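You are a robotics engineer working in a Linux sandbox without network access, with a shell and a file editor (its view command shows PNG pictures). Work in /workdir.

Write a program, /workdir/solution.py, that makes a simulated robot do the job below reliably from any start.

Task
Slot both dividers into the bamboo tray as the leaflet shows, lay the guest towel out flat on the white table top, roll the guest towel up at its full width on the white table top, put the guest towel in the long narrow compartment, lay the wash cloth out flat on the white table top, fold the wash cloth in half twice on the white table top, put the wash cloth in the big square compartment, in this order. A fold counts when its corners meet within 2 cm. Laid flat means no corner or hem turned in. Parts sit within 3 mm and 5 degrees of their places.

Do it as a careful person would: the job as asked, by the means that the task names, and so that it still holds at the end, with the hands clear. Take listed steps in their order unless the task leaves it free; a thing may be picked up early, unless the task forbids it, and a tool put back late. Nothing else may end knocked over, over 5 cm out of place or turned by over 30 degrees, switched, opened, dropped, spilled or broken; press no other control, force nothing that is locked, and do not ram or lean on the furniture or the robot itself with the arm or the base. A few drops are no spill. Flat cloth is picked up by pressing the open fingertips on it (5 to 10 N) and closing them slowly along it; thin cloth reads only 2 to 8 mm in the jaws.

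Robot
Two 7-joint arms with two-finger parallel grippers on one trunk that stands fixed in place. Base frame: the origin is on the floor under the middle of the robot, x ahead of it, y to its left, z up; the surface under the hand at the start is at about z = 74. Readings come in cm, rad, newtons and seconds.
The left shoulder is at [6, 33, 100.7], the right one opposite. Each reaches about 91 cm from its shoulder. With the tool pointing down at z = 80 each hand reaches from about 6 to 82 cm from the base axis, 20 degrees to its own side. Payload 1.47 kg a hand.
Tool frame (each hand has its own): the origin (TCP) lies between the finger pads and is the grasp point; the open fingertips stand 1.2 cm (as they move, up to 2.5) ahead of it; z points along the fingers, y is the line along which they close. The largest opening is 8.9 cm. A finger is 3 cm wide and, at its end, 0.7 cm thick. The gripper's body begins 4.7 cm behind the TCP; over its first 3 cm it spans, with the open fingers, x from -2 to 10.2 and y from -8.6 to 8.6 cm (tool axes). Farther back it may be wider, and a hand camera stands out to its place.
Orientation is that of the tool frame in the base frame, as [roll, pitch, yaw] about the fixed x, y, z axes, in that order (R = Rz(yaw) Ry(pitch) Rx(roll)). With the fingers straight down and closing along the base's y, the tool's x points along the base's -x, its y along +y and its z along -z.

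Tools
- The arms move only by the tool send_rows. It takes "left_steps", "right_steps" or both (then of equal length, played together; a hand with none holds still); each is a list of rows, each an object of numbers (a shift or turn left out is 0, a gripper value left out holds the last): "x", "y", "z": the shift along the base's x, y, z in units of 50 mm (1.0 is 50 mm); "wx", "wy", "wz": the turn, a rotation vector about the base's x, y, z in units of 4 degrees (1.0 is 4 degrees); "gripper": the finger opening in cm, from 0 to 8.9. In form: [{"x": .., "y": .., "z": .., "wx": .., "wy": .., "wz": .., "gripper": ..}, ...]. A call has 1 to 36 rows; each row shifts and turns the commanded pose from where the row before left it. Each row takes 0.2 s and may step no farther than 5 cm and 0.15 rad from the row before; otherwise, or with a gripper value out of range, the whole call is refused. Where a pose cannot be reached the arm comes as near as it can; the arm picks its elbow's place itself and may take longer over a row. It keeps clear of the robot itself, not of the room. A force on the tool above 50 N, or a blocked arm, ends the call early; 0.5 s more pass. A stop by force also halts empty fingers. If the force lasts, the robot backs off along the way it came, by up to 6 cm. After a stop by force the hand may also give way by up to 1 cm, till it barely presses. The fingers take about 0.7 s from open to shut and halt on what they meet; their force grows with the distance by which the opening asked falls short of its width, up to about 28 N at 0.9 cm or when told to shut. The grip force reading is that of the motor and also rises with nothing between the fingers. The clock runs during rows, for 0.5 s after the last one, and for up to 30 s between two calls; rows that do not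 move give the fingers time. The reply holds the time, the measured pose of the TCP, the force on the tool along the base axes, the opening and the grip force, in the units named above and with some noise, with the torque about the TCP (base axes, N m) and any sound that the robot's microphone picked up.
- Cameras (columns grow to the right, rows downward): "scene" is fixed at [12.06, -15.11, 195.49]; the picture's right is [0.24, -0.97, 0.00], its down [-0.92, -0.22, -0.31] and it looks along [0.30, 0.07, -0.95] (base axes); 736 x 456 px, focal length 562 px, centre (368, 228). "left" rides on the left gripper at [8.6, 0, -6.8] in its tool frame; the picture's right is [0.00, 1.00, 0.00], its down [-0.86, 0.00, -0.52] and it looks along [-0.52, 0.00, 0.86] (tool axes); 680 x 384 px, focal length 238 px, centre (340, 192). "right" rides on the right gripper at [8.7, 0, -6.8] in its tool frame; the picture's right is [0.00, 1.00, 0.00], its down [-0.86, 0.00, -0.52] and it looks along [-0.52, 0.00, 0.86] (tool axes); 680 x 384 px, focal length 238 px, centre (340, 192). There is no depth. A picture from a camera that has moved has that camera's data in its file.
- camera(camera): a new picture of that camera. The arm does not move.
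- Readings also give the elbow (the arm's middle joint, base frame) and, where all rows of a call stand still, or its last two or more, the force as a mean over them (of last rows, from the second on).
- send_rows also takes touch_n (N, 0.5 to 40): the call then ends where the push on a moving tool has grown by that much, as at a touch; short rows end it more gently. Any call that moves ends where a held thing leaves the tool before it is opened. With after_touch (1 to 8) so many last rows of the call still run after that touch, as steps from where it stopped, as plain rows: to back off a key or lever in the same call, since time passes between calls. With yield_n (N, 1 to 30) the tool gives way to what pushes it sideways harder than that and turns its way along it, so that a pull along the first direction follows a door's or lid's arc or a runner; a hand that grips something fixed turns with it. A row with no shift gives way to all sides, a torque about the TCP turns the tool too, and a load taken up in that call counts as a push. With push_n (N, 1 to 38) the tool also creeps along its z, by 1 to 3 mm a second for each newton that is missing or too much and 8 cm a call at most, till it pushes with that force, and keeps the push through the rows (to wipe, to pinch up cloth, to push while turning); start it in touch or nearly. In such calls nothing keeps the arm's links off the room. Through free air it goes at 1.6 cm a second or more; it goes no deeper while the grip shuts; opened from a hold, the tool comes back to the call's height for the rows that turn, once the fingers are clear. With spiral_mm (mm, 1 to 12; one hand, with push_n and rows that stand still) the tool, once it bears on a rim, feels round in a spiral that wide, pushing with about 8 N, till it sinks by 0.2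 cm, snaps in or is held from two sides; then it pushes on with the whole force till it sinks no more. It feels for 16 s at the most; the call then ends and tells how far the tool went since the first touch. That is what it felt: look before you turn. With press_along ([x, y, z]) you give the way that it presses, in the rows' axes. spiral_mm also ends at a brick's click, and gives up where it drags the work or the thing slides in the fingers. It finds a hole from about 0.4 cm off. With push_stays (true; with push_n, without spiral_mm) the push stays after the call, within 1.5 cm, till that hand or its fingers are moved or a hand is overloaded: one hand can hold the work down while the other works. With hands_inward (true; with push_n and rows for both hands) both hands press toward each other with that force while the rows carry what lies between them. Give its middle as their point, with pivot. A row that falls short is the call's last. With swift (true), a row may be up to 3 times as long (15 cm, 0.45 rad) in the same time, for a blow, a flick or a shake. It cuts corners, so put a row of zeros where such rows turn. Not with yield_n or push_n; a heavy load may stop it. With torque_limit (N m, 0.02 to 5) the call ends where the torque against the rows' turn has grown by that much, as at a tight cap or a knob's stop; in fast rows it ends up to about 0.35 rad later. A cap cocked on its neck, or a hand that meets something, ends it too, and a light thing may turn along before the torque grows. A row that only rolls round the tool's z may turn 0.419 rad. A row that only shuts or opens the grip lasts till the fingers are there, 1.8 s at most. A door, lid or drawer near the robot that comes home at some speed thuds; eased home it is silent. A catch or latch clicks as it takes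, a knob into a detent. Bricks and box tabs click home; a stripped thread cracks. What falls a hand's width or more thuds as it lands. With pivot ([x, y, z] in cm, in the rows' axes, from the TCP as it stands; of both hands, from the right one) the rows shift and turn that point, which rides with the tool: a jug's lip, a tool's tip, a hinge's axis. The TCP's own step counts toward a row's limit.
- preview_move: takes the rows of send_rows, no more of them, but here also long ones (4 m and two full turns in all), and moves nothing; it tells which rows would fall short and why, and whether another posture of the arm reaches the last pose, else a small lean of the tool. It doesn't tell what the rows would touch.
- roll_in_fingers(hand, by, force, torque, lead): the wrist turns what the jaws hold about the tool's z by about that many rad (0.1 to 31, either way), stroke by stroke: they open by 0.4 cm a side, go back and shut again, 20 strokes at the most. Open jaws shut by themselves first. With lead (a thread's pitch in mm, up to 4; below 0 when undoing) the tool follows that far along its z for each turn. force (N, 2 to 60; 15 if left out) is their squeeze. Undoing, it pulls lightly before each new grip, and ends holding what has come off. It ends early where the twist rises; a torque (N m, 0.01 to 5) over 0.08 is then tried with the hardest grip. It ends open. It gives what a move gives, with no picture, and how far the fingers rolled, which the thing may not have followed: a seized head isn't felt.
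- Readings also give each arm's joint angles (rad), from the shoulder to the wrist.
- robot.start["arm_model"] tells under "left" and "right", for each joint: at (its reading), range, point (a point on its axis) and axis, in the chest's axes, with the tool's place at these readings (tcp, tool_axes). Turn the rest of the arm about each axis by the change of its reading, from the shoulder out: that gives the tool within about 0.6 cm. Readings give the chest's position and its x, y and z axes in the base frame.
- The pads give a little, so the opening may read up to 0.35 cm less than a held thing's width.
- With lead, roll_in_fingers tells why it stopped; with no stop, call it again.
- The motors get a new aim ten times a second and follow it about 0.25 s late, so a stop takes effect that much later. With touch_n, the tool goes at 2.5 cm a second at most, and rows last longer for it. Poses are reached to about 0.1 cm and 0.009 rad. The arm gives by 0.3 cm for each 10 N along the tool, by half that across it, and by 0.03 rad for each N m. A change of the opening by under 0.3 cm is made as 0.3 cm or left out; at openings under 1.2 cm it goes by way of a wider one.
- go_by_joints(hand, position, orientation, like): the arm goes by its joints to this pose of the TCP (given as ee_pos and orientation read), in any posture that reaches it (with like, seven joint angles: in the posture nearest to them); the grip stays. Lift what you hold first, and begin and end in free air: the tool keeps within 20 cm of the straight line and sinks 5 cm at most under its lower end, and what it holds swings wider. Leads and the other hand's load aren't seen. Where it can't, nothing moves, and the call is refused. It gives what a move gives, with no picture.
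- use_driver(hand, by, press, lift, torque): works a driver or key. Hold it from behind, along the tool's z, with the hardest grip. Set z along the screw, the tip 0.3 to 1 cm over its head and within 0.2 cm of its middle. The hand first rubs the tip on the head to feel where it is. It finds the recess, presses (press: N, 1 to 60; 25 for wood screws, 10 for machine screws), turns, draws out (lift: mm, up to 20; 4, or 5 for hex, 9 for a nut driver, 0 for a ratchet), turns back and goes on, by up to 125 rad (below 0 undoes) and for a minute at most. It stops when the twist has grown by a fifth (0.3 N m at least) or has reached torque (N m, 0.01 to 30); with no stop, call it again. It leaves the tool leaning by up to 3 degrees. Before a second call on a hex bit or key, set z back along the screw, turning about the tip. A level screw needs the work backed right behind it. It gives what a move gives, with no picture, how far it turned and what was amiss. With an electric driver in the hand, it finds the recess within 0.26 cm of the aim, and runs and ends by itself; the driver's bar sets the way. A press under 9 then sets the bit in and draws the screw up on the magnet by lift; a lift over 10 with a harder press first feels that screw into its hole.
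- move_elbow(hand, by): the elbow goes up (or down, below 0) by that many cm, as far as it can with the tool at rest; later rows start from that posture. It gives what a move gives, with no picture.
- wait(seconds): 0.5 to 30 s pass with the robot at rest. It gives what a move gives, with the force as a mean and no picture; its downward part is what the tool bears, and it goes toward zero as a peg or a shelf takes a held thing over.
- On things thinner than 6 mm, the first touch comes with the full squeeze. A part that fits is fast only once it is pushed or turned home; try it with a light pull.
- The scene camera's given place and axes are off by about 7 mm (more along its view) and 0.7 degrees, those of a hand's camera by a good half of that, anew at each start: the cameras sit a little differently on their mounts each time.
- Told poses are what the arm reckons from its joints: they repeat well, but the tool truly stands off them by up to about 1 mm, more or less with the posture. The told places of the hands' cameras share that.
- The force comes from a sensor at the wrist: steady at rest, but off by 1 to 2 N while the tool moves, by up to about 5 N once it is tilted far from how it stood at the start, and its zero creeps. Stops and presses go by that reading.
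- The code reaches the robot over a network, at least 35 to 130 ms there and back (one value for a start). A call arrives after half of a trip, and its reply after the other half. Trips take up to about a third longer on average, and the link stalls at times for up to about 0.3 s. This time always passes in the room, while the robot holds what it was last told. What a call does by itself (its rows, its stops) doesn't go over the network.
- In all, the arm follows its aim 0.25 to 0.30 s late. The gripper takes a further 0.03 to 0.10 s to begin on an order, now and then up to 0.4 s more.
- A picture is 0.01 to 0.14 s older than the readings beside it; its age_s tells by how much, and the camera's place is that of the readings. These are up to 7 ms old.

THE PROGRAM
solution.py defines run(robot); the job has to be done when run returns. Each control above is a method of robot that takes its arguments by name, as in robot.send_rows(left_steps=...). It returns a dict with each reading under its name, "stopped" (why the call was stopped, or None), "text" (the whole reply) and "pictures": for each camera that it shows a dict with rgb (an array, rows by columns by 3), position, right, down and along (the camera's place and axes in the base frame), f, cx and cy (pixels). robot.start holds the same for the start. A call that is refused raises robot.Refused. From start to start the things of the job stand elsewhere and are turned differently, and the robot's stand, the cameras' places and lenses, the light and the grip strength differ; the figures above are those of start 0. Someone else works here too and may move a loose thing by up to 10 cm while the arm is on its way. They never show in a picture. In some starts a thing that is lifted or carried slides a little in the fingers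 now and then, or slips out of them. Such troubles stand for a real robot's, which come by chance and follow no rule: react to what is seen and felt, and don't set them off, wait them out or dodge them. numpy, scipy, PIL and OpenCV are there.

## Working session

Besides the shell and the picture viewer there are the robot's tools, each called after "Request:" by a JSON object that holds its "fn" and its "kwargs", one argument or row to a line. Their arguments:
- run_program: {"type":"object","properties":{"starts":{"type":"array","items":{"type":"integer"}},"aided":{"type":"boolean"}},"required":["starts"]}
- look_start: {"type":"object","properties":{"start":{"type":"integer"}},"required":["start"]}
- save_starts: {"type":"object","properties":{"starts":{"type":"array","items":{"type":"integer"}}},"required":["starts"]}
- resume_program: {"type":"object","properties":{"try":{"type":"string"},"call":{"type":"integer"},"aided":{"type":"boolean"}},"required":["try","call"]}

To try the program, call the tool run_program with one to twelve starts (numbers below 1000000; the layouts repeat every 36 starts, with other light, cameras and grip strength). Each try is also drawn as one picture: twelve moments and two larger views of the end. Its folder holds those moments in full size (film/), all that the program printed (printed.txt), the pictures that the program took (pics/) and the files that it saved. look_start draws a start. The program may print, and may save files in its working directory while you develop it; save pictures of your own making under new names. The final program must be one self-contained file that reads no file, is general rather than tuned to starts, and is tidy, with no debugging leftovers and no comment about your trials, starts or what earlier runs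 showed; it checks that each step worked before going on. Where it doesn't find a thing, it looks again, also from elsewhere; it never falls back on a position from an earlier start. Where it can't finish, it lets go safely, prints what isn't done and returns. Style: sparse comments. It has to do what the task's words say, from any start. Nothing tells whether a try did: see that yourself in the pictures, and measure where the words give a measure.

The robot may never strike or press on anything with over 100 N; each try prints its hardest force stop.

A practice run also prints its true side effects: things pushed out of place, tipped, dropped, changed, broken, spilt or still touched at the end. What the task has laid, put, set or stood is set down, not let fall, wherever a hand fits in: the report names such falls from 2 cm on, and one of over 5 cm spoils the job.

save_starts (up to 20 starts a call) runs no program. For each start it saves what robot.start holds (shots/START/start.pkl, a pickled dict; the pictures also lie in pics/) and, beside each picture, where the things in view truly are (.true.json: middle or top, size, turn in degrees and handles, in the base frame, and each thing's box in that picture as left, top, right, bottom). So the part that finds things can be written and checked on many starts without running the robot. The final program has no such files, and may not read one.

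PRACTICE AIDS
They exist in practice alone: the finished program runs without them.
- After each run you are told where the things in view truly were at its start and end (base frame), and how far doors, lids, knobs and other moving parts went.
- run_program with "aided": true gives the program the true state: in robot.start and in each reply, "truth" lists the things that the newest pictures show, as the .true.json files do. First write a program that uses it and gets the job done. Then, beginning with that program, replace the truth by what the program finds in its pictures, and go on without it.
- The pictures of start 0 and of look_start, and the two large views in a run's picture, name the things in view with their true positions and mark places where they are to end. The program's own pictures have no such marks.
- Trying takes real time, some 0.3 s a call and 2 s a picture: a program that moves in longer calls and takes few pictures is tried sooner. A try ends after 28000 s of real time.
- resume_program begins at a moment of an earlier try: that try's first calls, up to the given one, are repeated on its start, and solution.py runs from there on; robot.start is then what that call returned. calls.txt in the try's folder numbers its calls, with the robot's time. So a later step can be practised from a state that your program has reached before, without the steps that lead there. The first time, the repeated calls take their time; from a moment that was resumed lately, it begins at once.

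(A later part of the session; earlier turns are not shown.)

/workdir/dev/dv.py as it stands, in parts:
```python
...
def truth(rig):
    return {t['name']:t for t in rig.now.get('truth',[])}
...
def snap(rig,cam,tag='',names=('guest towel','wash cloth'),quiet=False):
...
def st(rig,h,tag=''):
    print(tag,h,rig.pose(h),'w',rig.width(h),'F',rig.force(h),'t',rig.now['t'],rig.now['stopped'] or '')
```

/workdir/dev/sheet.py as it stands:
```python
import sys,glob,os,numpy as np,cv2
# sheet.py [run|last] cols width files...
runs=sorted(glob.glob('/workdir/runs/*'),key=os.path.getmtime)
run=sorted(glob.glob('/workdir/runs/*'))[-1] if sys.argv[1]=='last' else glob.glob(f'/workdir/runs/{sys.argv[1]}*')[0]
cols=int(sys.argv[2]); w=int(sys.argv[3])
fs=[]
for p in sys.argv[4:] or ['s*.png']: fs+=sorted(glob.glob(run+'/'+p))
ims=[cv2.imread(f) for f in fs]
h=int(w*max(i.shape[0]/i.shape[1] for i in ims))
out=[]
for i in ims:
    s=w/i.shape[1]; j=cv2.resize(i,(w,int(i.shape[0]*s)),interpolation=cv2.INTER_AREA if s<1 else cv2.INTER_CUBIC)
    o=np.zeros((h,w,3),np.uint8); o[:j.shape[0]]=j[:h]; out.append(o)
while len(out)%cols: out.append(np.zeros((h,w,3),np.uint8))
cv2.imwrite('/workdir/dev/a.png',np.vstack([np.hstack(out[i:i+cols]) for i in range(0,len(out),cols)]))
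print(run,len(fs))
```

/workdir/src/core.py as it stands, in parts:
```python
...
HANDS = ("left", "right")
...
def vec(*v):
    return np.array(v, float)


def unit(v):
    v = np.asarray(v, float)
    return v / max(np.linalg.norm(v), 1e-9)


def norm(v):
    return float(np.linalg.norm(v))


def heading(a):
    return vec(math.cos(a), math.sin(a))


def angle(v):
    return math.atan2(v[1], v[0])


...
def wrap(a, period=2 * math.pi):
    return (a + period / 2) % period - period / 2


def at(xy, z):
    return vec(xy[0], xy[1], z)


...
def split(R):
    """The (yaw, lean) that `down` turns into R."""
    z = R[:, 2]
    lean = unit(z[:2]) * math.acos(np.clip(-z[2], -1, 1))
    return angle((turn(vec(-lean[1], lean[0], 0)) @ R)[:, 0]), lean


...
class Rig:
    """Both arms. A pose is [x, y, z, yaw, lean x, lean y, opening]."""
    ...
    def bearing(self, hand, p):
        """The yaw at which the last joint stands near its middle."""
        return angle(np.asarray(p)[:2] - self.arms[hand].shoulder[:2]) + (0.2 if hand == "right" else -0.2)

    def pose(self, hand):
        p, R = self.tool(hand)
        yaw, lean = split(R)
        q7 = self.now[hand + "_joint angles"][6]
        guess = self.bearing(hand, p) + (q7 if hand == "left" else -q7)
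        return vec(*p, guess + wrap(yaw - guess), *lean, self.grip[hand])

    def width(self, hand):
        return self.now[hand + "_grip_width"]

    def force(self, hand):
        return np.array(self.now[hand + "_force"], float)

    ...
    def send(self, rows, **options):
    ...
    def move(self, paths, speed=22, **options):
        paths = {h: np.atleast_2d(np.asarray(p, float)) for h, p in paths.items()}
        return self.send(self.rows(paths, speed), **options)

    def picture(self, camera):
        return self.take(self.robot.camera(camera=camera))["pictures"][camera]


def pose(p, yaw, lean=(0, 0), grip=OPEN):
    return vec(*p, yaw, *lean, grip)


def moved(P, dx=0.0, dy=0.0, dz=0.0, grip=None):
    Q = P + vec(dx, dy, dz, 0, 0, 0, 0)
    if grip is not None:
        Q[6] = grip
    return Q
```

View /workdir/dev/a.png

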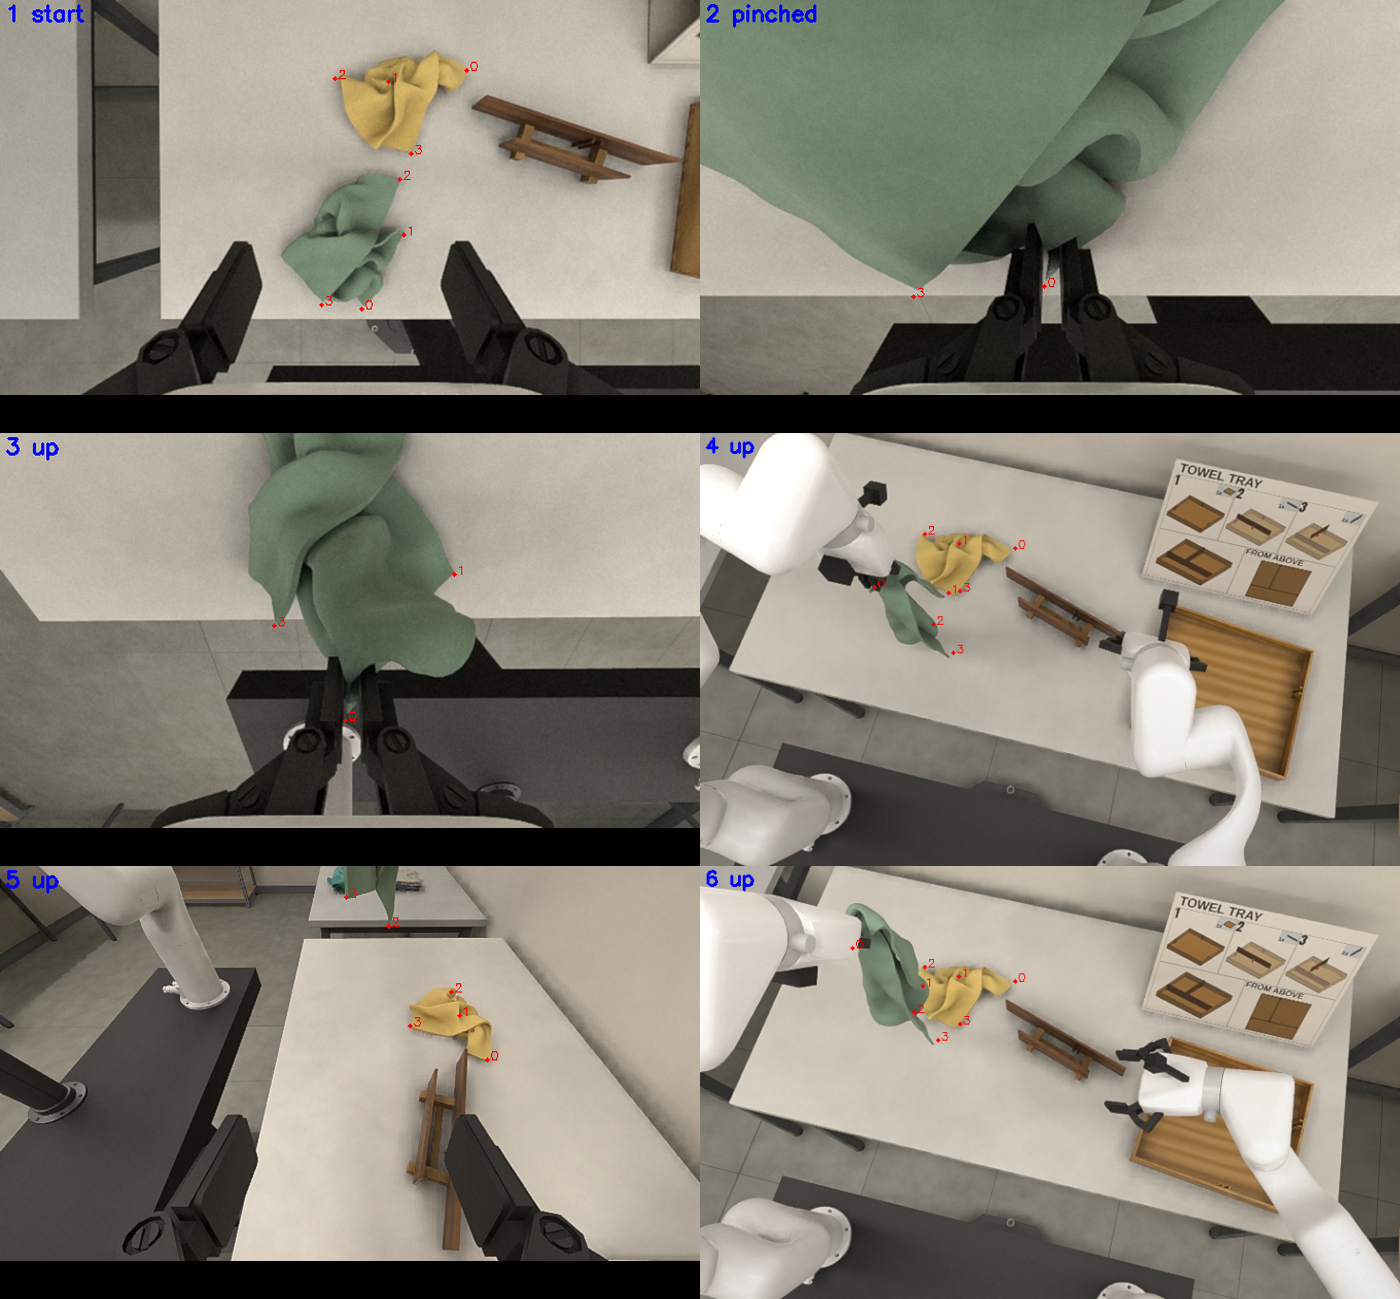

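```bash
cd /workdir; cat >> dev/dv.py <<'E'
def pinch(rig,h,xy,yaw,w=4.0,lean=(0,0),push=7,z0=81):
    P=pose(at(xy,z0),yaw,lean,w)
    rig.move({h:[moved(P,dz=6),P]}); 
    rig.move({h:moved(P,dz=-10)},touch_n=4); st(rig,h,'touch')
    rig.send({h:[dict(gripper=float(g)) for g in [w,w,*np.linspace(w,0,8),0,0]]},push_n=push); st(rig,h,'shut')
def corners(rig,n='guest towel'):
    return np.array(truth(rig)[n]['own_corners'])
def sides(c): return np.round([norm(c[i]-c[(i+1)%4]) for i in range(4)],1)
E
sed -i "s/rig.now\['stopped'\] or ''/(rig.now['stopped'] or '')[:45]/" dev/dv.py
cat > solution.py <<'E'
import sys; sys.path.insert(0,'/workdir/dev')
from dv import *
def run(robot):
    rig=Rig(robot); t0=time.time()
    rig.move({'left':pose((48,30,108),0,(.54,0)),'right':pose((45,-25,108),0,(.54,0))})
    snap(rig,'left','start',quiet=True)
    # park the wash cloth
    c=corners(rig,'wash cloth')
    pinch(rig,'left',(68,24),0,w=6,z0=83)
    P=rig.pose('left')
    rig.move({'left':[moved(P,dz=6),pose((84,52,83),0,(.5,0),0),pose((84,52,79),0,(.5,0),0),pose((84,52,79),0,(.5,0),6),pose((70,45,92),0,(.3,0),6)]})
    c=corners(rig)
    pinch(rig,'left',c[0,:2]+vec(1.0,0.0),0,w=3)
    P=rig.pose('left'); 
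    rig.move({'left':[moved(P,dz=12),pose((40,48,85),0,(0,0),0)]},speed=15); snap(rig,'scene','up')
    c=corners(rig); d=unit(vec(*truth(rig)['guest towel']['centre'][:2])-c[1,:2])
    pinch(rig,'right',c[1,:2]+1.5*d,0.8,w=3,lean=(0.2,0.25)); snap(rig,'right','pinched')
    P=rig.pose('right')
    rig.move({'right':moved(P,dz=8)})
    rig.move({'left':pose((42,34,120),0,(0,0),0),'right':pose((42,10,120),0,(0,0),0)},speed=15)
    st(rig,'left'); snap(rig,'scene','hang'); print(sides(corners(rig)))
    print(time.time()-t0)
E
```

```text
(no output)
```

Request:
{"fn": "run_program", "kwargs": {
  "starts": [0],
  "aided": true
}}

```text
start 0: the program ran to its end; ended at 48 s after 18 calls; force stops 0; side effects: guest towel is still touched; picture: runs/005_start0/film.png
truly, at the start (base frame, cm): bamboo tray middle [51.0, -46.8, 76.2], turned 173.0 degrees; long divider middle [62.0, -7.1, 76.9], turned -108.0 degrees; short divider middle [57.7, -5.6, 76.9], turned -108.0 degrees; guest towel middle [42.9, 31.3, 76.1], its own corners [[31.7, 27.8, 74.5], [45.3, 20.8, 76.9], [54.7, 21.0, 74.8], [34.2, 34.5, 78.6]], 29% lying open; white table top top [64.0, -5.0, 74.0], turned -90.0 degrees; long narrow compartment top [61.0, -47.9, 74.6], turned 173.0 degrees; wash cloth middle [69.7, 21.9, 76.0], its own corners [[74.3, 9.0, 74.3], [72.3, 23.0, 74.3], [72.8, 32.5, 74.3], [59.4, 19.0, 74.8]], 32% lying open; big square compartment top [46.8, -39.7, 74.6], turned 173.0 degrees; divider rack middle [59.8, -7.1, 74.9], turned -108.0 degrees; leaflet middle [84.8, -44.9, 87.3], turned -91.0 degrees
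truly, at the end (base frame, cm): bamboo tray middle [51.0, -46.8, 76.2], turned 173.0 degrees; long divider middle [62.0, -7.1, 76.9], turned -108.0 degrees; short divider middle [57.7, -5.6, 76.9], turned -108.0 degrees; guest towel middle [45.9, 33.8, 97.7], its own corners [[41.3, 33.9, 118.6], [40.5, 28.9, 98.5], [51.4, 34.2, 75.3], [42.9, 29.0, 83.3]], 12% lying open; white table top top [64.0, -5.0, 74.0], turned -90.0 degrees; long narrow compartment top [61.0, -47.9, 74.6], turned 173.0 degrees; wash cloth middle [87.0, 50.3, 75.8], its own corners [[84.6, 39.0, 74.8], [89.4, 47.2, 74.3], [91.9, 59.1, 74.3], [79.8, 43.4, 74.7]], 36% lying open; big square compartment top [46.8, -39.7, 74.6], turned 173.0 degrees
touch left [68.06 24.   77.61  0.    0.    0.    6.  ] w 5.96 F [ 0.2 -0.4  2.3] t 11.9 stopped in row 2 (left hand): the force on th
shut left [68.18 24.13 77.89  0.    0.    0.    0.  ] w 1.72 F [-0.6  1.4  7.3] t 16.9 
touch left [32.71 27.82 76.98 -0.   -0.    0.    3.  ] w 2.96 F [ 0.  -0.2  1.2] t 27.2 stopped in row 2 (left hand): the force on th
shut left [32.95 27.82 76.71 -0.    0.01 -0.    0.  ] w 0.36 F [-0.4 -0.2  8.4] t 31.6 
2 up {'centre': [44.3, 40.3, 76.8], 'top_z': 84.2, 'own_corners': [[39.1, 48.0, 83.4], [34.1, 42.7, 77.3], [42.2, 25.0, 74.8], [44.4, 49.3, 75.5]], 'lies_open': 0.26}
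touch right [37.18 41.9  88.18  0.72  0.25  0.34  3.  ] w 2.96 F [-0.4 -0.6  0.7] t 40.6 stopped in row 1 (right hand): the force on t
shut right [37.24 41.99 87.66  0.72  0.25  0.34  0.  ] w 2.56 F [-1.1 -3.9  2.7] t 42.5 
3 pinched {'centre': [44.5, 40.9, 76.8], 'top_z': 84.7, 'own_corners': [[39.2, 49.2, 83.6], [34.5, 44.0, 77.3], [41.4, 25.9, 74.8], [44.8, 50.0, 75.6]], 'lies_open': 0.26}
 left [ 41.94  33.95 119.94   0.     0.     0.     0.  ] w 0.36 F [ 0.1  0.  -0.8] t 48.2 
4 hang {'centre': [46.1, 33.7, 97.7], 'top_z': 118.7, 'own_corners': [[41.3, 33.9, 118.6], [40.5, 28.7, 98.5], [52.1, 34.4, 75.3], [43.0, 28.4, 83.4]], 'lies_open': 0.13}
[20.8 26.6 13.6 35.7]
103.69357657432556
```

```bash
cd /workdir; python3 dev/sheet.py last 2 600; tail -3 $(ls -d runs/*|tail -1)/calls.txt
```

```text
/workdir/runs/005_start0 4
16 44.2 s send_rows
17 48.2 s send_rows
18 48.3 s camera
```

View /workdir/dev/a.png

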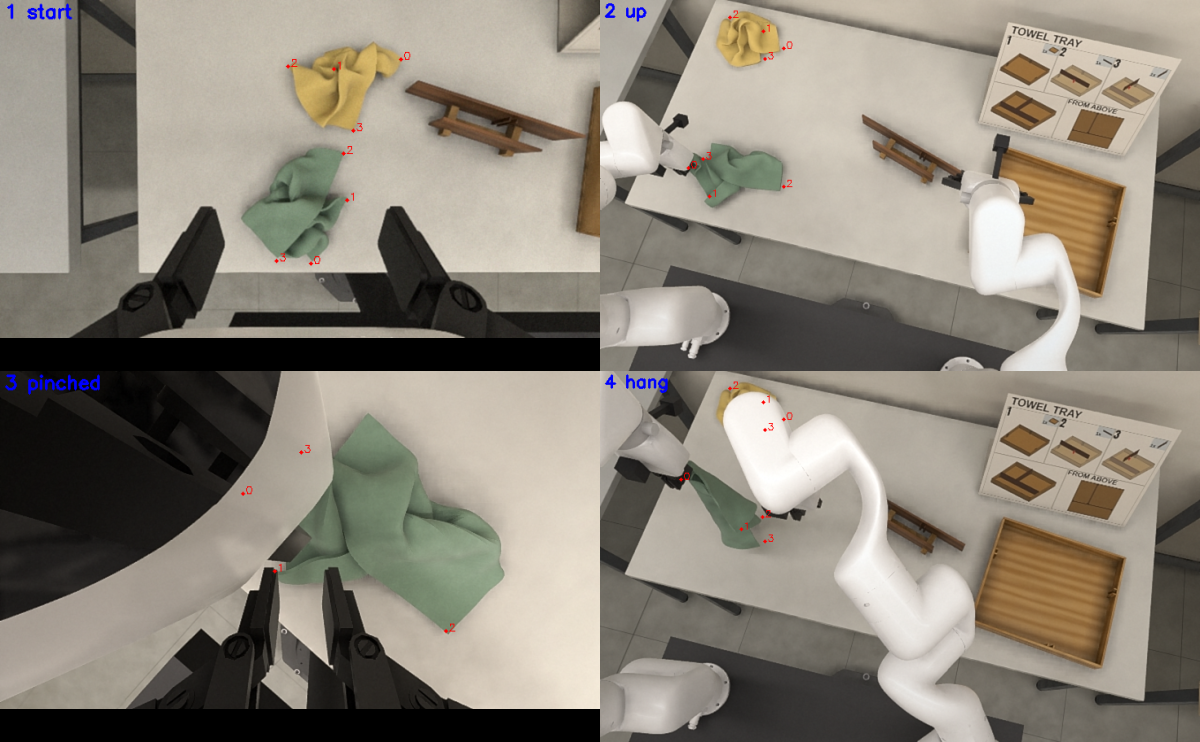

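```bash
cd /workdir; cat runs/005_start0/calls.txt | tr '\n' ';'; cat > solution.py <<'E'
import sys; sys.path.insert(0,'/workdir/dev')
from dv import *
def run(robot):
    print(robot.start.keys())
    rig=Rig(robot); t0=time.time()
    snap(rig,'scene','',quiet=True)
    c=corners(rig); d=unit(vec(*truth(rig)['guest towel']['centre'][:2])-c[2,:2])
    rig.move({'right':pose((40,10,95),0,(0,0),3)})
    pinch(rig,'right',c[2,:2]+2*d,0.,w=3,lean=(0.,0.2)); snap(rig,'right','pinched',quiet=True)
    P=rig.pose('right')
    rig.move({'right':moved(P,dz=5)})
    rig.move({'left':[pose((42,44,110),0,(0,0),0),pose((42,48,110),0,(0,0),0),pose((50,48,79),0,(0,0),0)],'right':[pose((42,14,110),0,(0,0),0),pose((42,4,110),0,(0,0),0),pose((50,4,79),0,(0,0),0)]},speed=15)
    st(rig,'left'); snap(rig,'scene','down'); print(sides(corners(rig)))
    print(time.time()-t0)
E
cat > /tmp/p.py <<'E'
import re
s=open('/workdir/dev/dv.py').read()
s+='''
_Rig=Rig
class Rig(_Rig):
    def __init__(self,robot):
        if 'arm_model' not in robot.start or 'left_ee_pos' not in robot.start:
            s=robot.wait(seconds=0.5); s['arm_model']=pickle.load(open('/workdir/shots/0/start.pkl','rb'))['arm_model']
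            robot.start=s
        super().__init__(robot)
        for h in HANDS:
            if self.now[h+'_grasp_force']>8: self.grip[h]=0.0
'''
open('/workdir/dev/dv.py','w').write(s)
E
python3 /tmp/p.py
```

```text
1 5.8 s send_rows;2 5.9 s camera;3 8.7 s send_rows;4 11.9 s send_rows;5 16.9 s send_rows;6 21.5 s send_rows;7 24.5 s send_rows;8 27.2 s send_rows;9 31.6 s send_rows;10 34.8 s send_rows;11 34.9 s camera;12 39.3 s send_rows;13 40.6 s send_rows;14 42.5 s send_rows;15 42.6 s camera;16 44.2 s send_rows;17 48.2 s send_rows;18 48.3 s camera;
```

Request:
{"fn": "resume_program", "kwargs": {
  "try": "runs/005_start0",
  "call": 11,
  "aided": true
}}

```text
start 0: the program ran to its end; ended at 54 s after 9 calls; force stops 0; side effects: guest towel is still touched; picture: runs/006_start0/film.png
truly, at the start (base frame, cm): bamboo tray middle [51.0, -46.8, 76.2], turned 173.0 degrees; long divider middle [62.0, -7.1, 76.9], turned -108.0 degrees; short divider middle [57.7, -5.6, 76.9], turned -108.0 degrees; guest towel middle [42.9, 31.3, 76.1], its own corners [[31.7, 27.8, 74.5], [45.3, 20.8, 76.9], [54.7, 21.0, 74.8], [34.2, 34.5, 78.6]], 29% lying open; white table top top [64.0, -5.0, 74.0], turned -90.0 degrees; long narrow compartment top [61.0, -47.9, 74.6], turned 173.0 degrees; wash cloth middle [69.7, 21.9, 76.0], its own corners [[74.3, 9.0, 74.3], [72.3, 23.0, 74.3], [72.8, 32.5, 74.3], [59.4, 19.0, 74.8]], 32% lying open; big square compartment top [46.8, -39.7, 74.6], turned 173.0 degrees; divider rack middle [59.8, -7.1, 74.9], turned -108.0 degrees; leaflet middle [84.8, -44.9, 87.3], turned -91.0 degrees
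truly, at the end (base frame, cm): bamboo tray middle [51.0, -46.8, 76.2], turned 173.0 degrees; long divider middle [62.0, -7.1, 76.9], turned -108.0 degrees; short divider middle [57.7, -5.6, 76.9], turned -108.0 degrees; guest towel middle [49.8, 48.6, 75.7], its own corners [[49.5, 48.0, 78.0], [44.2, 43.1, 75.9], [54.9, 35.7, 74.3], [42.4, 52.6, 74.3]], 25% lying open; white table top top [64.0, -5.0, 74.0], turned -90.0 degrees; long narrow compartment top [61.0, -47.9, 74.6], turned 173.0 degrees; wash cloth middle [87.0, 50.3, 75.8], its own corners [[84.6, 39.0, 74.8], [89.4, 47.2, 74.3], [91.9, 59.1, 74.3], [79.8, 43.4, 74.7]], 36% lying open; big square compartment top [46.8, -39.7, 74.6], turned 173.0 degrees; divider rack middle [59.8, -7.1, 74.9], turned -108.0 degrees
dict_keys(['stopped', 'text', 't', 'left_ee_pos', 'left_orientation', 'left_force', 'left_wrist_torque', 'left_grip_width', 'left_grasp_force', 'left_joint angles', 'left_elbow', 'right_ee_pos', 'right_orientation', 'right_force', 'right_wrist_torque', 'right_grip_width', 'right_grasp_force', 'right_joint angles', 'right_elbow', 'chest position', 'chest axes', 'taken', 'truth', 'pictures', 'arm_model'])
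touch right [42.53 26.97 77.2   0.    0.    0.2   3.  ] w 3.0 F [-0.1  0.2  1.9] t 42.5 stopped in row 2 (right hand): the force on t
shut right [42.62 27.15 76.74 -0.    0.01  0.21  0.  ] w 0.0 F [-0.9 -1.6  7. ] t 46.7 
 left [50.17 48.07 79.36 -0.    0.   -0.    0.  ] w 0.36 F [-2.5 -0.5  7.5] t 54.2 
3 down {'centre': [49.8, 48.6, 75.7], 'top_z': 79.3, 'own_corners': [[49.5, 48.1, 78.0], [44.2, 43.1, 75.9], [54.9, 35.7, 74.3], [42.4, 52.6, 74.3]], 'lies_open': 0.25}
[ 7.6 13.1 21.   9.2]
42.63399004936218
```

```bash
cd /workdir; python3 dev/sheet.py last 2 600; tail -3 $(ls -d runs/*|tail -1)/calls.txt
```

```text
/workdir/runs/006_start0 3
18 48.2 s send_rows
19 54.2 s send_rows
20 54.2 s camera
```

View /workdir/dev/a.png

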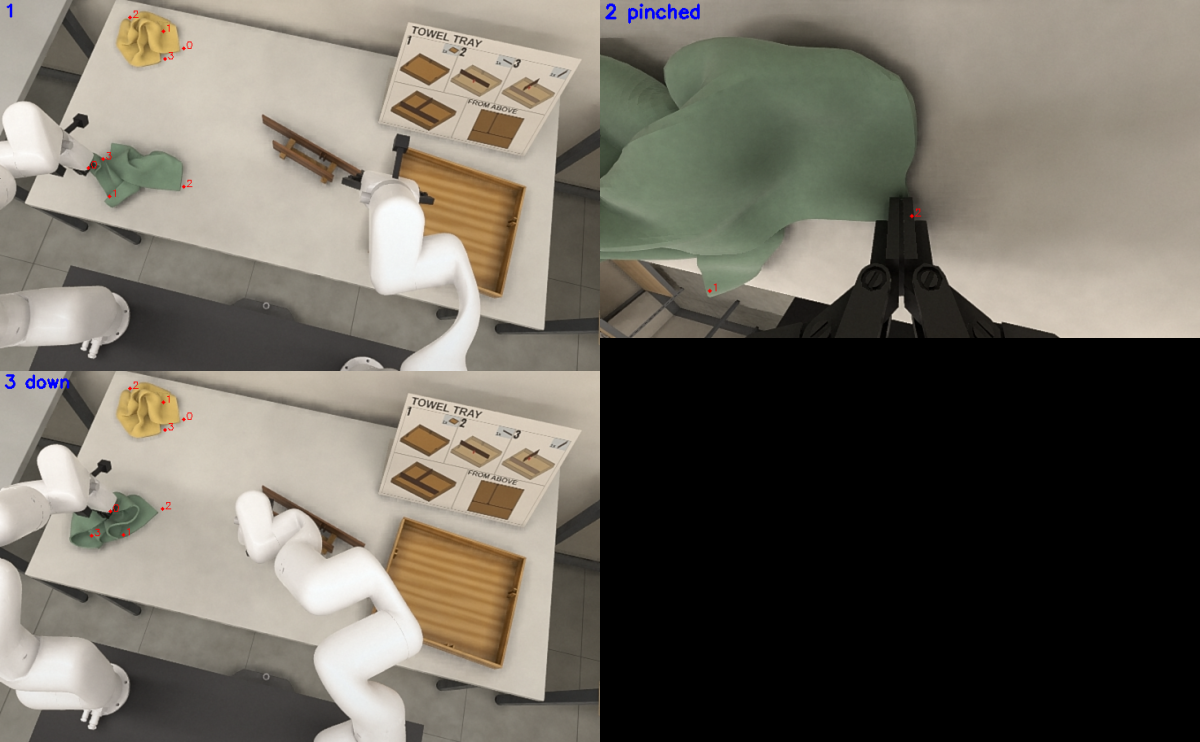

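```bash
cd /workdir; cat > solution.py <<'E'
import sys,os; sys.path.insert(0,'/workdir/dev')
from dv import *
def pinch2(rig,h,xy,yaw,w,push,n=6):
    P=pose(at(xy,79),yaw,(0,0),w)
    rig.move({h:[moved(P,dz=8),P]}); 
    t=rig.now['t']
    rig.move({h:moved(P,dz=-4)},touch_n=3); z=rig.pose(h)[2]; t1=rig.now['t']
    rig.send({h:[dict(gripper=float(g)) for g in [w,*np.linspace(w,0,n),0]]},push_n=push); t2=rig.now['t']
    z2=rig.pose(h)[2]; w1=rig.width(h)
    rig.move({h:moved(rig.pose(h),dz=8)})
    return f'z {z:.2f} {z2:.2f} w {w1} {rig.width(h)} t {t1-t:.1f} {t2-t1:.1f}'
def run(robot):
    s=int(os.getcwd().split('start')[-1]); print(time.strftime('%X'))
    rig=Rig(robot); t0=time.time()
    rig.move({'left':pose((48,25,108),0,(.54,0)),'right':pose((40,-35,108),0,(.54,0))})
    snap(rig,'left','start',quiet=True)
    for k,(n,i) in enumerate([('guest towel',2),('wash cloth',3),('wash cloth',2)]):
        c=corners(rig,n); d=unit(vec(*truth(rig)[n]['centre'][:2])-c[i,:2])
        across,w,inset={0:(1,4.5,2.5),2:(0,4.5,2.5),5:(0,6,2.0),8:(1,3,2)}[s]
        yaw=wrap(angle(d)+(0 if across else math.pi/2),math.pi)
        r=pinch2(rig,'left',c[i,:2]+inset*d,yaw,w,7)
        snap(rig,'left',f'{s} {n} {i}',quiet=True)
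        P=rig.pose('left'); print(s,n,i,r,corners(rig,n)[i]-P[:3])
        rig.move({'left':[moved(P,*(-3*d),-6),moved(P,*(-3*d),-6,grip=5),moved(P,*(-3*d),-6,grip=5),moved(P,dz=8,grip=5)]})
        rig.picture('scene')
    print(time.time()-t0,time.strftime('%X'))
E
```

```text
(no output)
```

Request:
{"fn": "run_program", "kwargs": {
  "starts": [0,2,5,8],
  "aided": true
}}

```text
start 0: the program ran to its end; ended at 52 s after 23 calls; force stops 0; side effects: none; picture: runs/007_start0/film.png
truly, at the start (base frame, cm): bamboo tray middle [51.0, -46.8, 76.2], turned 173.0 degrees; long divider middle [62.0, -7.1, 76.9], turned -108.0 degrees; short divider middle [57.7, -5.6, 76.9], turned -108.0 degrees; guest towel middle [42.9, 31.3, 76.1], its own corners [[31.7, 27.8, 74.5], [45.3, 20.8, 76.9], [54.7, 21.0, 74.8], [34.2, 34.5, 78.6]], 29% lying open; white table top top [64.0, -5.0, 74.0], turned -90.0 degrees; long narrow compartment top [61.0, -47.9, 74.6], turned 173.0 degrees; wash cloth middle [69.7, 21.9, 76.0], its own corners [[74.3, 9.0, 74.3], [72.3, 23.0, 74.3], [72.8, 32.5, 74.3], [59.4, 19.0, 74.8]], 32% lying open; big square compartment top [46.8, -39.7, 74.6], turned 173.0 degrees; divider rack middle [59.8, -7.1, 74.9], turned -108.0 degrees; leaflet middle [84.8, -44.9, 87.3], turned -91.0 degrees
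truly, at the end (base frame, cm): bamboo tray middle [51.0, -46.8, 76.2], turned 173.0 degrees; long divider middle [62.0, -7.1, 76.9], turned -108.0 degrees; short divider middle [57.7, -5.6, 76.9], turned -108.0 degrees; guest towel middle [43.5, 30.7, 76.1], its own corners [[31.7, 27.8, 74.5], [46.6, 20.6, 75.2], [55.4, 18.7, 75.1], [34.9, 34.6, 78.5]], 29% lying open; white table top top [64.0, -5.0, 74.0], turned -90.0 degrees; long narrow compartment top [61.0, -47.9, 74.6], turned 173.0 degrees; wash cloth middle [70.8, 22.1, 75.8], its own corners [[74.1, 8.4, 74.3], [73.4, 22.2, 74.3], [77.3, 33.9, 74.9], [58.4, 19.4, 74.6]], 37% lying open; big square compartment top [46.8, -39.7, 74.6], turned 173.0 degrees; divider rack middle [59.8, -7.1, 74.9], turned -108.0 degrees
18:20:34
0 guest towel 2 z 76.76 76.82 w 0.8 0.48 t 2.0 7.8 [ 1.64 -1.59 -1.28]
0 wash cloth 3 z 76.92 76.89 w 0.88 0.0 t 1.9 7.8 [-3.12 -1.61 -9.77]
0 wash cloth 2 z 77.12 77.05 w 0.48 0.48 t 1.8 3.6 [ 0.9   2.74 -2.87]
84.97329592704773 18:21:59

start 2: the program ran to its end; ended at 54 s after 23 calls; force stops 0; side effects: none; picture: runs/007_start2/film.png
truly, at the start (base frame, cm): bamboo tray middle [51.9, -58.6, 76.2], turned -5.0 degrees; long divider middle [60.6, -15.0, 76.9], turned -101.0 degrees; short divider middle [56.1, -14.1, 76.9], turned -101.0 degrees; guest towel middle [41.2, 18.2, 76.2], its own corners [[29.7, 14.0, 74.4], [41.5, 8.5, 77.5], [54.5, 8.5, 74.4], [33.2, 21.2, 78.9]], 28% lying open; white table top top [64.0, -15.0, 74.0], turned -90.0 degrees; long narrow compartment top [41.8, -57.8, 74.6], turned -5.0 degrees; wash cloth middle [73.5, 16.7, 76.0], its own corners [[84.4, 8.9, 74.3], [74.9, 19.2, 74.2], [70.6, 27.7, 74.3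], [66.9, 7.1, 74.8]], 34% lying open; big square compartment top [56.4, -65.5, 74.6], turned -5.0 degrees; divider rack middle [58.4, -15.3, 74.9], turned -101.0 degrees
truly, at the end (base frame, cm): bamboo tray middle [51.9, -58.6, 76.2], turned -5.0 degrees; long divider middle [60.6, -15.0, 76.9], turned -101.0 degrees; short divider middle [56.1, -14.1, 76.9], turned -101.0 degrees; guest towel middle [41.4, 17.9, 76.1], its own corners [[29.7, 14.0, 74.5], [43.0, 8.6, 77.5], [56.2, 9.1, 74.4], [33.5, 20.7, 79.0]], 29% lying open; white table top top [64.0, -15.0, 74.0], turned -90.0 degrees; long narrow compartment top [41.8, -57.8, 74.6], turned -5.0 degrees; wash cloth middle [71.9, 16.8, 75.5], its own corners [[84.0, 10.7, 74.9], [74.9, 19.4, 74.2], [62.7, 31.4, 74.4], [63.8, 4.5, 74.3]], 49% lying open; big square compartment top [56.4, -65.5, 74.6], turned -5.0 degrees; divider rack middle [58.4, -15.3, 74.9], turned -101.0 degrees
18:20:33
2 guest towel 2 z 76.82 76.85 w 0.0 0.0 t 2.0 7.8 [  3.78  -0.89 -10.02]
2 wash cloth 3 z 76.85 76.87 w 0.84 0.52 t 2.0 8.1 [-0.32 -0.26 -3.03]
2 wash cloth 2 z 76.96 77.05 w 0.6 0.36 t 1.9 2.7 [-0.13  0.41 -3.6 ]
85.33965992927551 18:21:59

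start 5: the program ran to its end; ended at 49 s after 23 calls; force stops 0; side effects: none; picture: runs/007_start5/film.png
truly, at the start (base frame, cm): bamboo tray middle [44.3, -43.4, 76.2], turned 87.0 degrees; long divider middle [60.7, -8.3, 76.9], turned -98.0 degrees; short divider middle [56.2, -7.7, 76.9], turned -98.0 degrees; guest towel middle [36.6, 28.4, 76.2], its own corners [[25.5, 24.4, 74.4], [39.5, 18.8, 77.1], [49.3, 18.1, 74.4], [27.7, 30.9, 78.6]], 29% lying open; white table top top [59.0, -10.0, 74.0], turned -90.0 degrees; long narrow compartment top [43.9, -53.4, 74.6], turned 87.0 degrees; wash cloth middle [65.3, 15.6, 76.1], its own corners [[75.6, 7.0, 74.3], [67.3, 18.0, 74.2], [64.4, 26.2, 74.3], [56.7, 7.7, 74.7]], 33% lying open; big square compartment top [51.0, -38.6, 74.6], turned 87.0 degrees; divider rack middle [58.6, -8.8, 74.9], turned -98.0 degrees
truly, at the end (base frame, cm): bamboo tray middle [44.3, -43.4, 76.2], turned 87.0 degrees; long divider middle [60.7, -8.3, 76.9], turned -98.0 degrees; short divider middle [56.2, -7.7, 76.9], turned -98.0 degrees; guest towel middle [38.6, 27.5, 76.0], its own corners [[25.5, 24.4, 74.5], [40.8, 18.5, 75.8], [51.3, 15.8, 74.3], [30.1, 31.2, 78.5]], 32% lying open; white table top top [59.0, -10.0, 74.0], turned -90.0 degrees; long narrow compartment top [43.9, -53.4, 74.6], turned 87.0 degrees; wash cloth middle [63.8, 15.9, 75.7], its own corners [[75.3, 8.2, 76.1], [67.5, 18.2, 74.2], [60.2, 30.6, 74.7], [53.0, 5.8, 75.1]], 45% lying open; big square compartment top [51.0, -38.6, 74.6], turned 87.0 degrees; divider rack middle [58.6, -8.8, 74.9], turned -98.0 degrees
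18:20:35
5 guest towel 2 z 76.47 76.76 w 0.45 0.45 t 2.0 3.6 [-0.01 -0.28 -1.51]
5 wash cloth 3 z 76.46 76.76 w 0.63 0.63 t 2.0 7.8 [-0.15 -0.14 -1.9 ]
5 wash cloth 2 z 76.50 76.77 w 0.36 0.33 t 2.0 4.2 [-0.84 -0.13 -1.09]
79.44298791885376 18:21:55

start 8: the program ran to its end; ended at 48 s after 23 calls; force stops 0; side effects: none; picture: runs/007_start8/film.png
truly, at the start (base frame, cm): bamboo tray middle [48.1, -42.7, 76.2], turned 4.0 degrees; long divider middle [59.6, -4.1, 76.9], turned -115.0 degrees; short divider middle [55.5, -2.2, 76.9], turned -115.0 degrees; guest towel middle [43.3, 34.0, 76.2], its own corners [[32.6, 29.6, 74.4], [43.9, 24.2, 77.2], [56.5, 24.6, 74.5], [33.8, 36.2, 78.4]], 29% lying open; white table top top [64.0, -5.0, 74.0], turned -90.0 degrees; long narrow compartment top [38.1, -43.4, 74.6], turned 4.0 degrees; wash cloth middle [71.0, 23.5, 76.0], its own corners [[76.8, 11.8, 74.3], [73.5, 25.0, 74.3], [74.0, 34.0, 74.7], [60.3, 17.8, 74.8]], 33% lying open; big square compartment top [53.6, -48.8, 74.6], turned 4.0 degrees; divider rack middle [57.4, -3.9, 74.9], turned -115.0 degrees
truly, at the end (base frame, cm): bamboo tray middle [48.1, -42.7, 76.2], turned 4.0 degrees; long divider middle [59.6, -4.1, 76.9], turned -115.0 degrees; short divider middle [55.5, -2.2, 76.9], turned -115.0 degrees; guest towel middle [44.1, 33.7, 76.0], its own corners [[32.6, 29.6, 74.4], [46.5, 24.5, 77.3], [57.1, 23.1, 74.5], [34.6, 36.3, 78.2]], 30% lying open; white table top top [64.0, -5.0, 74.0], turned -90.0 degrees; long narrow compartment top [38.1, -43.4, 74.6], turned 4.0 degrees; wash cloth middle [71.4, 23.8, 75.9], its own corners [[76.5, 11.4, 74.3], [74.0, 24.7, 74.3], [75.9, 35.3, 74.3], [59.6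, 18.2, 74.8]], 37% lying open; big square compartment top [53.6, -48.8, 74.6], turned 4.0 degrees; divider rack middle [57.4, -3.9, 74.9], turned -115.0 degrees
18:20:35
8 guest towel 2 z 76.90 76.82 w 0.6 0.57 t 1.9 7.8 [ 1.66 -1.22 -2.09]
8 wash cloth 3 z 76.93 76.78 w 0.0 0.0 t 1.9 2.7 [-1.81 -1.84 -9.52]
8 wash cloth 2 z 77.21 77.14 w 0.36 0.31 t 1.8 2.9 [ 0.59  1.66 -2.85]
65.18442606925964 18:21:40
```

```bash
cd /workdir; cat >> dev/dv.py <<'E'
def pin(rig,spec,w=6.0,push=7,z0=80,hi=8,n=6):
    # spec: hand -> (xy,yaw,lean)
    P={h:pose(at(s[0],z0),s[1],s[2],w) for h,s in spec.items()}
    rig.move({h:[moved(p,dz=hi),p] for h,p in P.items()})
    for h,p in P.items():
        rig.move({h:moved(p,dz=76.0-z0)},touch_n=3)
    rig.send({h:[dict(gripper=float(g)) for g in [w,*np.linspace(w,0,n),0]] for h in P},push_n=push)
    for h in P: st(rig,h,'shut')
def cyaw(rig,h,xy,d,away=None):
    b=rig.bearing(h,xy); ys=[b+wrap(angle(d)+s*math.pi/2-b) for s in (1,-1)]
    if away is not None: return min(ys,key=lambda y:heading(y)@unit(away-xy)+(abs(y-b)>2.6)*9)
    return min(ys,key=lambda y:abs(y-b))
E
cat > solution.py <<'E'
import sys; sys.path.insert(0,'/workdir/dev')
from dv import *
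def run(robot):
    rig=Rig(robot); t0=time.time()
    rig.move({'left':pose((44,32,108),0,(.54,0))})
    snap(rig,'left','',quiet=True)
    c=corners(rig); m=vec(*truth(rig)['guest towel']['centre'][:2]); d=unit(m-c[2,:2])
    xy=c[2,:2]+2*d
    pin(rig,{'left':(xy,cyaw(rig,'left',xy,d),(0,0))})
    P=rig.pose('left')
    rig.move({'left':[moved(P,dz=10),pose((48,38,124),P[3],(0,0),0),pose((48,38,119),0,(0,0),0),pose((44,20,95),0,(0,0),0),pose((40,-2,79),0,(0,0),0)]},speed=18)
    snap(rig,'scene','dragged')
    P=rig.pose('left')
    rig.move({'left':[moved(P,dz=-1.5),moved(P,dz=-1.5,grip=5),moved(P,dz=-1.5,grip=5),moved(P,dz=8,grip=8.9),pose((42,20,108),0,(.54,0))]})
    snap(rig,'left','released')
    print(time.time()-t0)
E
```

```text
(no output)
```

Request:
{"fn": "resume_program", "kwargs": {
  "try": "runs/005_start0",
  "call": 6,
  "aided": true
}}

```text
start 0: the program ran to its end; ended at 51 s after 10 calls; force stops 0; side effects: none; picture: runs/008_start0/film.png
truly, at the start (base frame, cm): bamboo tray middle [51.0, -46.8, 76.2], turned 173.0 degrees; long divider middle [62.0, -7.1, 76.9], turned -108.0 degrees; short divider middle [57.7, -5.6, 76.9], turned -108.0 degrees; guest towel middle [42.9, 31.3, 76.1], its own corners [[31.7, 27.8, 74.5], [45.3, 20.8, 76.9], [54.7, 21.0, 74.8], [34.2, 34.5, 78.6]], 29% lying open; white table top top [64.0, -5.0, 74.0], turned -90.0 degrees; long narrow compartment top [61.0, -47.9, 74.6], turned 173.0 degrees; wash cloth middle [69.7, 21.9, 76.0], its own corners [[74.3, 9.0, 74.3], [72.3, 23.0, 74.3], [72.8, 32.5, 74.3], [59.4, 19.0, 74.8]], 32% lying open; big square compartment top [46.8, -39.7, 74.6], turned 173.0 degrees; divider rack middle [59.8, -7.1, 74.9], turned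 -108.0 degrees; leaflet middle [84.8, -44.9, 87.3], turned -91.0 degrees
truly, at the end (base frame, cm): bamboo tray middle [51.0, -46.8, 76.2], turned 173.0 degrees; long divider middle [62.0, -7.1, 76.9], turned -108.0 degrees; short divider middle [57.7, -5.6, 76.9], turned -108.0 degrees; guest towel middle [47.5, 18.7, 74.9], its own corners [[50.6, 37.6, 74.5], [39.4, 21.5, 74.3], [40.5, -4.0, 75.1], [50.7, 17.3, 74.8]], 53% lying open; white table top top [64.0, -5.0, 74.0], turned -90.0 degrees; long narrow compartment top [61.0, -47.9, 74.6], turned 173.0 degrees; wash cloth middle [87.0, 50.3, 75.8], its own corners [[84.6, 39.0, 74.8], [89.4, 47.2, 74.3], [91.9, 59.1, 74.3], [79.8, 43.4, 74.7]], 36% lying open; big square compartment top [46.8, -39.7, 74.6], turned 173.0 degrees; divider rack middle [59.8, -7.1, 74.9], turned -108.0 degrees
shut left [53.25 22.3  76.81  0.85  0.01  0.    0.  ] w 0.44 F [-0.6  0.1  7.2] t 38.2 
2 dragged {'centre': [47.4, 18.6, 74.9], 'top_z': 77.8, 'own_corners': [[50.6, 37.6, 74.5], [39.4, 21.5, 74.3], [39.6, -2.0, 77.5], [50.7, 17.3, 74.8]], 'lies_open': 0.51}
3 released {'centre': [47.5, 18.7, 74.9], 'top_z': 77.1, 'own_corners': [[50.6, 37.6, 74.5], [39.4, 21.5, 74.3], [40.5, -4.0, 75.1], [50.7, 17.3, 74.8]], 'lies_open': 0.53}
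51.980462074279785
```

```bash
cd /workdir; python3 dev/sheet.py last 2 640 s02.png s03.png; tail -1 $(ls -d runs/*|tail -1)/calls.txt
```

```text
/workdir/runs/008_start0 2
16 51.0 s camera
```

View /workdir/dev/a.png

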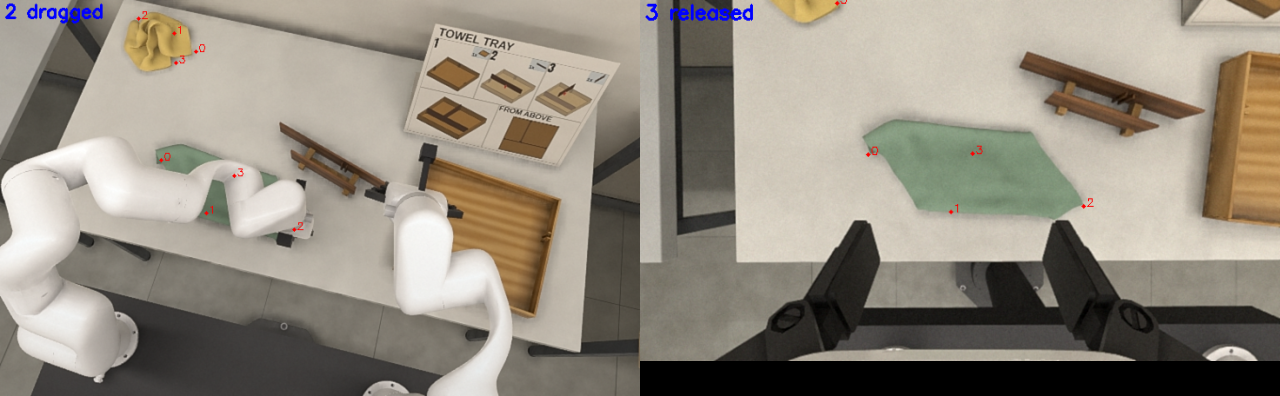

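```bash
cd /workdir; cat >> dev/dv.py <<'E'
def both(rig): return rig.pose('left'),rig.pose('right')
def pairpose(mid,a,half,z,ya,yb,lean=(0,0),g=0):
    n=heading(a)
    return pose(at(mid+half*n,z),ya,lean,g),pose(at(mid-half*n,z),yb,lean,g)
def carry(rig,mid,a,half,z,ya,yb,lean=(0,0),speed=18,n=6,z1=None):
    L,R=both(rig); m0=(L[:2]+R[:2])/2; a0=angle(L[:2]-R[:2]); h0=norm(L[:2]-R[:2])/2
    ls,rs=[],[]
    for t in np.linspace(0,1,n+1)[1:]:
        l,r=pairpose(m0+(mid-m0)*t,a0+wrap(a-a0)*t,h0+(half-h0)*t,L[2]+(z-L[2])*min(1,t*1.5),L[3]+(ya-L[3])*t,R[3]+(yb-R[3])*t)
        l[4:6]=L[4:6]+(vec(*lean)-L[4:6])*t; r[4:6]=R[4:6]+(vec(*lean)-R[4:6])*t
        ls.append(l); rs.append(r)
    rig.move({'left':ls,'right':rs},speed=speed)
def stretch(rig,upto=52):
    L,R=both(rig); n=unit(L[:3]-R[:3]); d=(upto-norm(L[:3]-R[:3]))/2
    rig.move({'left':moved(L,*(n*d)),'right':moved(R,*(-n*d))},speed=5,touch_n=3)
    L,R=both(rig); print('stretch',norm(L[:3]-R[:3]),rig.force('left'),rig.force('right'),rig.width('left'),rig.width('right'),rig.now['t'])
    return norm(L[:3]-R[:3])
def release(rig,w=5,up=8):
    L,R=both(rig)
    rig.move({h:[moved(P,grip=w/2),moved(P,grip=w),moved(P,grip=w),moved(P,dz=up,grip=w)] for h,P in zip(HANDS,(L,R))})
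E
cat > solution.py <<'E'
import sys; sys.path.insert(0,'/workdir/dev')
from dv import *
D=math.radians
def run(robot):
    rig=Rig(robot); t0=time.time()
    rig.move({'left':pose((56,22,100),D(-131),(0,0)),'right':pose((36,-5,100),D(-60),(0,0))})
    snap(rig,'scene','',quiet=True)
    c=corners(rig); d0=heading(D(17)); d2=heading(D(139))
    pin(rig,{'left':(c[2,:2]+2*d2,D(-131),(0,0)),'right':(c[0,:2]+2*d0,D(-73),(0,0))})
    carry(rig,vec(56,22),D(90),13,106,0,0)
    s=stretch(rig); snap(rig,'scene','stretched')
    carry(rig,vec(62,22),D(90),s/2-.7,101,0,0,(.3,0),n=1)
    carry(rig,vec(48,22),D(90),s/2-.7,86,0,0,(0,0),n=1,speed=12)
    carry(rig,vec(35,22),D(90),s/2-.7,78,0,0,(0,0),n=1,speed=12)
    release(rig)
    rig.move({'left':pose((44,22,110),0,(.54,0)),'right':pose((40,-15,100),0)})
    snap(rig,'left','released')
    print(time.time()-t0)
E
```

```text
(no output)
```

Request:
{"fn": "resume_program", "kwargs": {
  "try": "runs/005_start0",
  "call": 6,
  "aided": true
}}

```text
start 0: the program ran to its end; ended at 62 s after 15 calls; force stops 0; side effects: none; picture: runs/009_start0/film.png
truly, at the start (base frame, cm): bamboo tray middle [51.0, -46.8, 76.2], turned 173.0 degrees; long divider middle [62.0, -7.1, 76.9], turned -108.0 degrees; short divider middle [57.7, -5.6, 76.9], turned -108.0 degrees; guest towel middle [42.9, 31.3, 76.1], its own corners [[31.7, 27.8, 74.5], [45.3, 20.8, 76.9], [54.7, 21.0, 74.8], [34.2, 34.5, 78.6]], 29% lying open; white table top top [64.0, -5.0, 74.0], turned -90.0 degrees; long narrow compartment top [61.0, -47.9, 74.6], turned 173.0 degrees; wash cloth middle [69.7, 21.9, 76.0], its own corners [[74.3, 9.0, 74.3], [72.3, 23.0, 74.3], [72.8, 32.5, 74.3], [59.4, 19.0, 74.8]], 32%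 lying open; big square compartment top [46.8, -39.7, 74.6], turned 173.0 degrees; divider rack middle [59.8, -7.1, 74.9], turned -108.0 degrees; leaflet middle [84.8, -44.9, 87.3], turned -91.0 degrees
truly, at the end (base frame, cm): bamboo tray middle [51.0, -46.8, 76.2], turned 173.0 degrees; long divider middle [62.0, -7.1, 76.9], turned -108.0 degrees; short divider middle [57.7, -5.6, 76.9], turned -108.0 degrees; guest towel middle [35.9, 18.0, 75.2], its own corners [[36.7, -0.7, 74.3], [52.0, 13.6, 74.5], [34.7, 40.2, 76.4], [32.7, 17.8, 74.2]], 42% lying open; white table top top [64.0, -5.0, 74.0], turned -90.0 degrees; long narrow compartment top [61.0, -47.9, 74.6], turned 173.0 degrees; wash cloth middle [87.0, 50.3, 75.8], its own corners [[84.6, 39.0, 74.8], [89.4, 47.2, 74.3], [91.9, 59.1, 74.3], [79.8, 43.4, 74.7]], 36% lying open; big square compartment top [46.8, -39.7, 74.6], turned 173.0 degrees; divider rack middle [59.8, -7.1, 74.9], turned -108.0 degrees
shut left [53.37 22.3  76.81 -2.28 -0.    0.    0.  ] w 0.44 F [-1.7  0.9  7.4] t 42.4 
shut right [33.76 28.5  77.34 -1.28  0.01  0.01  0.  ] w 0.72 F [1.1 1.2 7.1] t 42.4 
stretch 39.870818903052395 [ 0.  -3.  -0.3] [ 0.1  3.1 -0.1] 0.48 0.64 50.4
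2 stretched {'centre': [54.0, 17.9, 99.3], 'top_z': 104.8, 'own_corners': [[56.0, -1.1, 101.5], [59.7, 11.3, 85.8], [56.0, 41.9, 104.5], [51.1, 17.3, 98.7]], 'lies_open': 0.25}
3 released {'centre': [35.9, 18.0, 75.2], 'top_z': 79.0, 'own_corners': [[36.7, -0.7, 74.3], [52.0, 13.6, 74.5], [34.7, 40.2, 76.4], [32.7, 17.8, 74.2]], 'lies_open': 0.42}
83.96164178848267
```

```bash
cd /workdir; python3 dev/sheet.py last 2 640 s02.png s03.png; tail -1 $(ls -d runs/*|tail -1)/calls.txt
```

```text
/workdir/runs/009_start0 2
21 61.5 s camera
```

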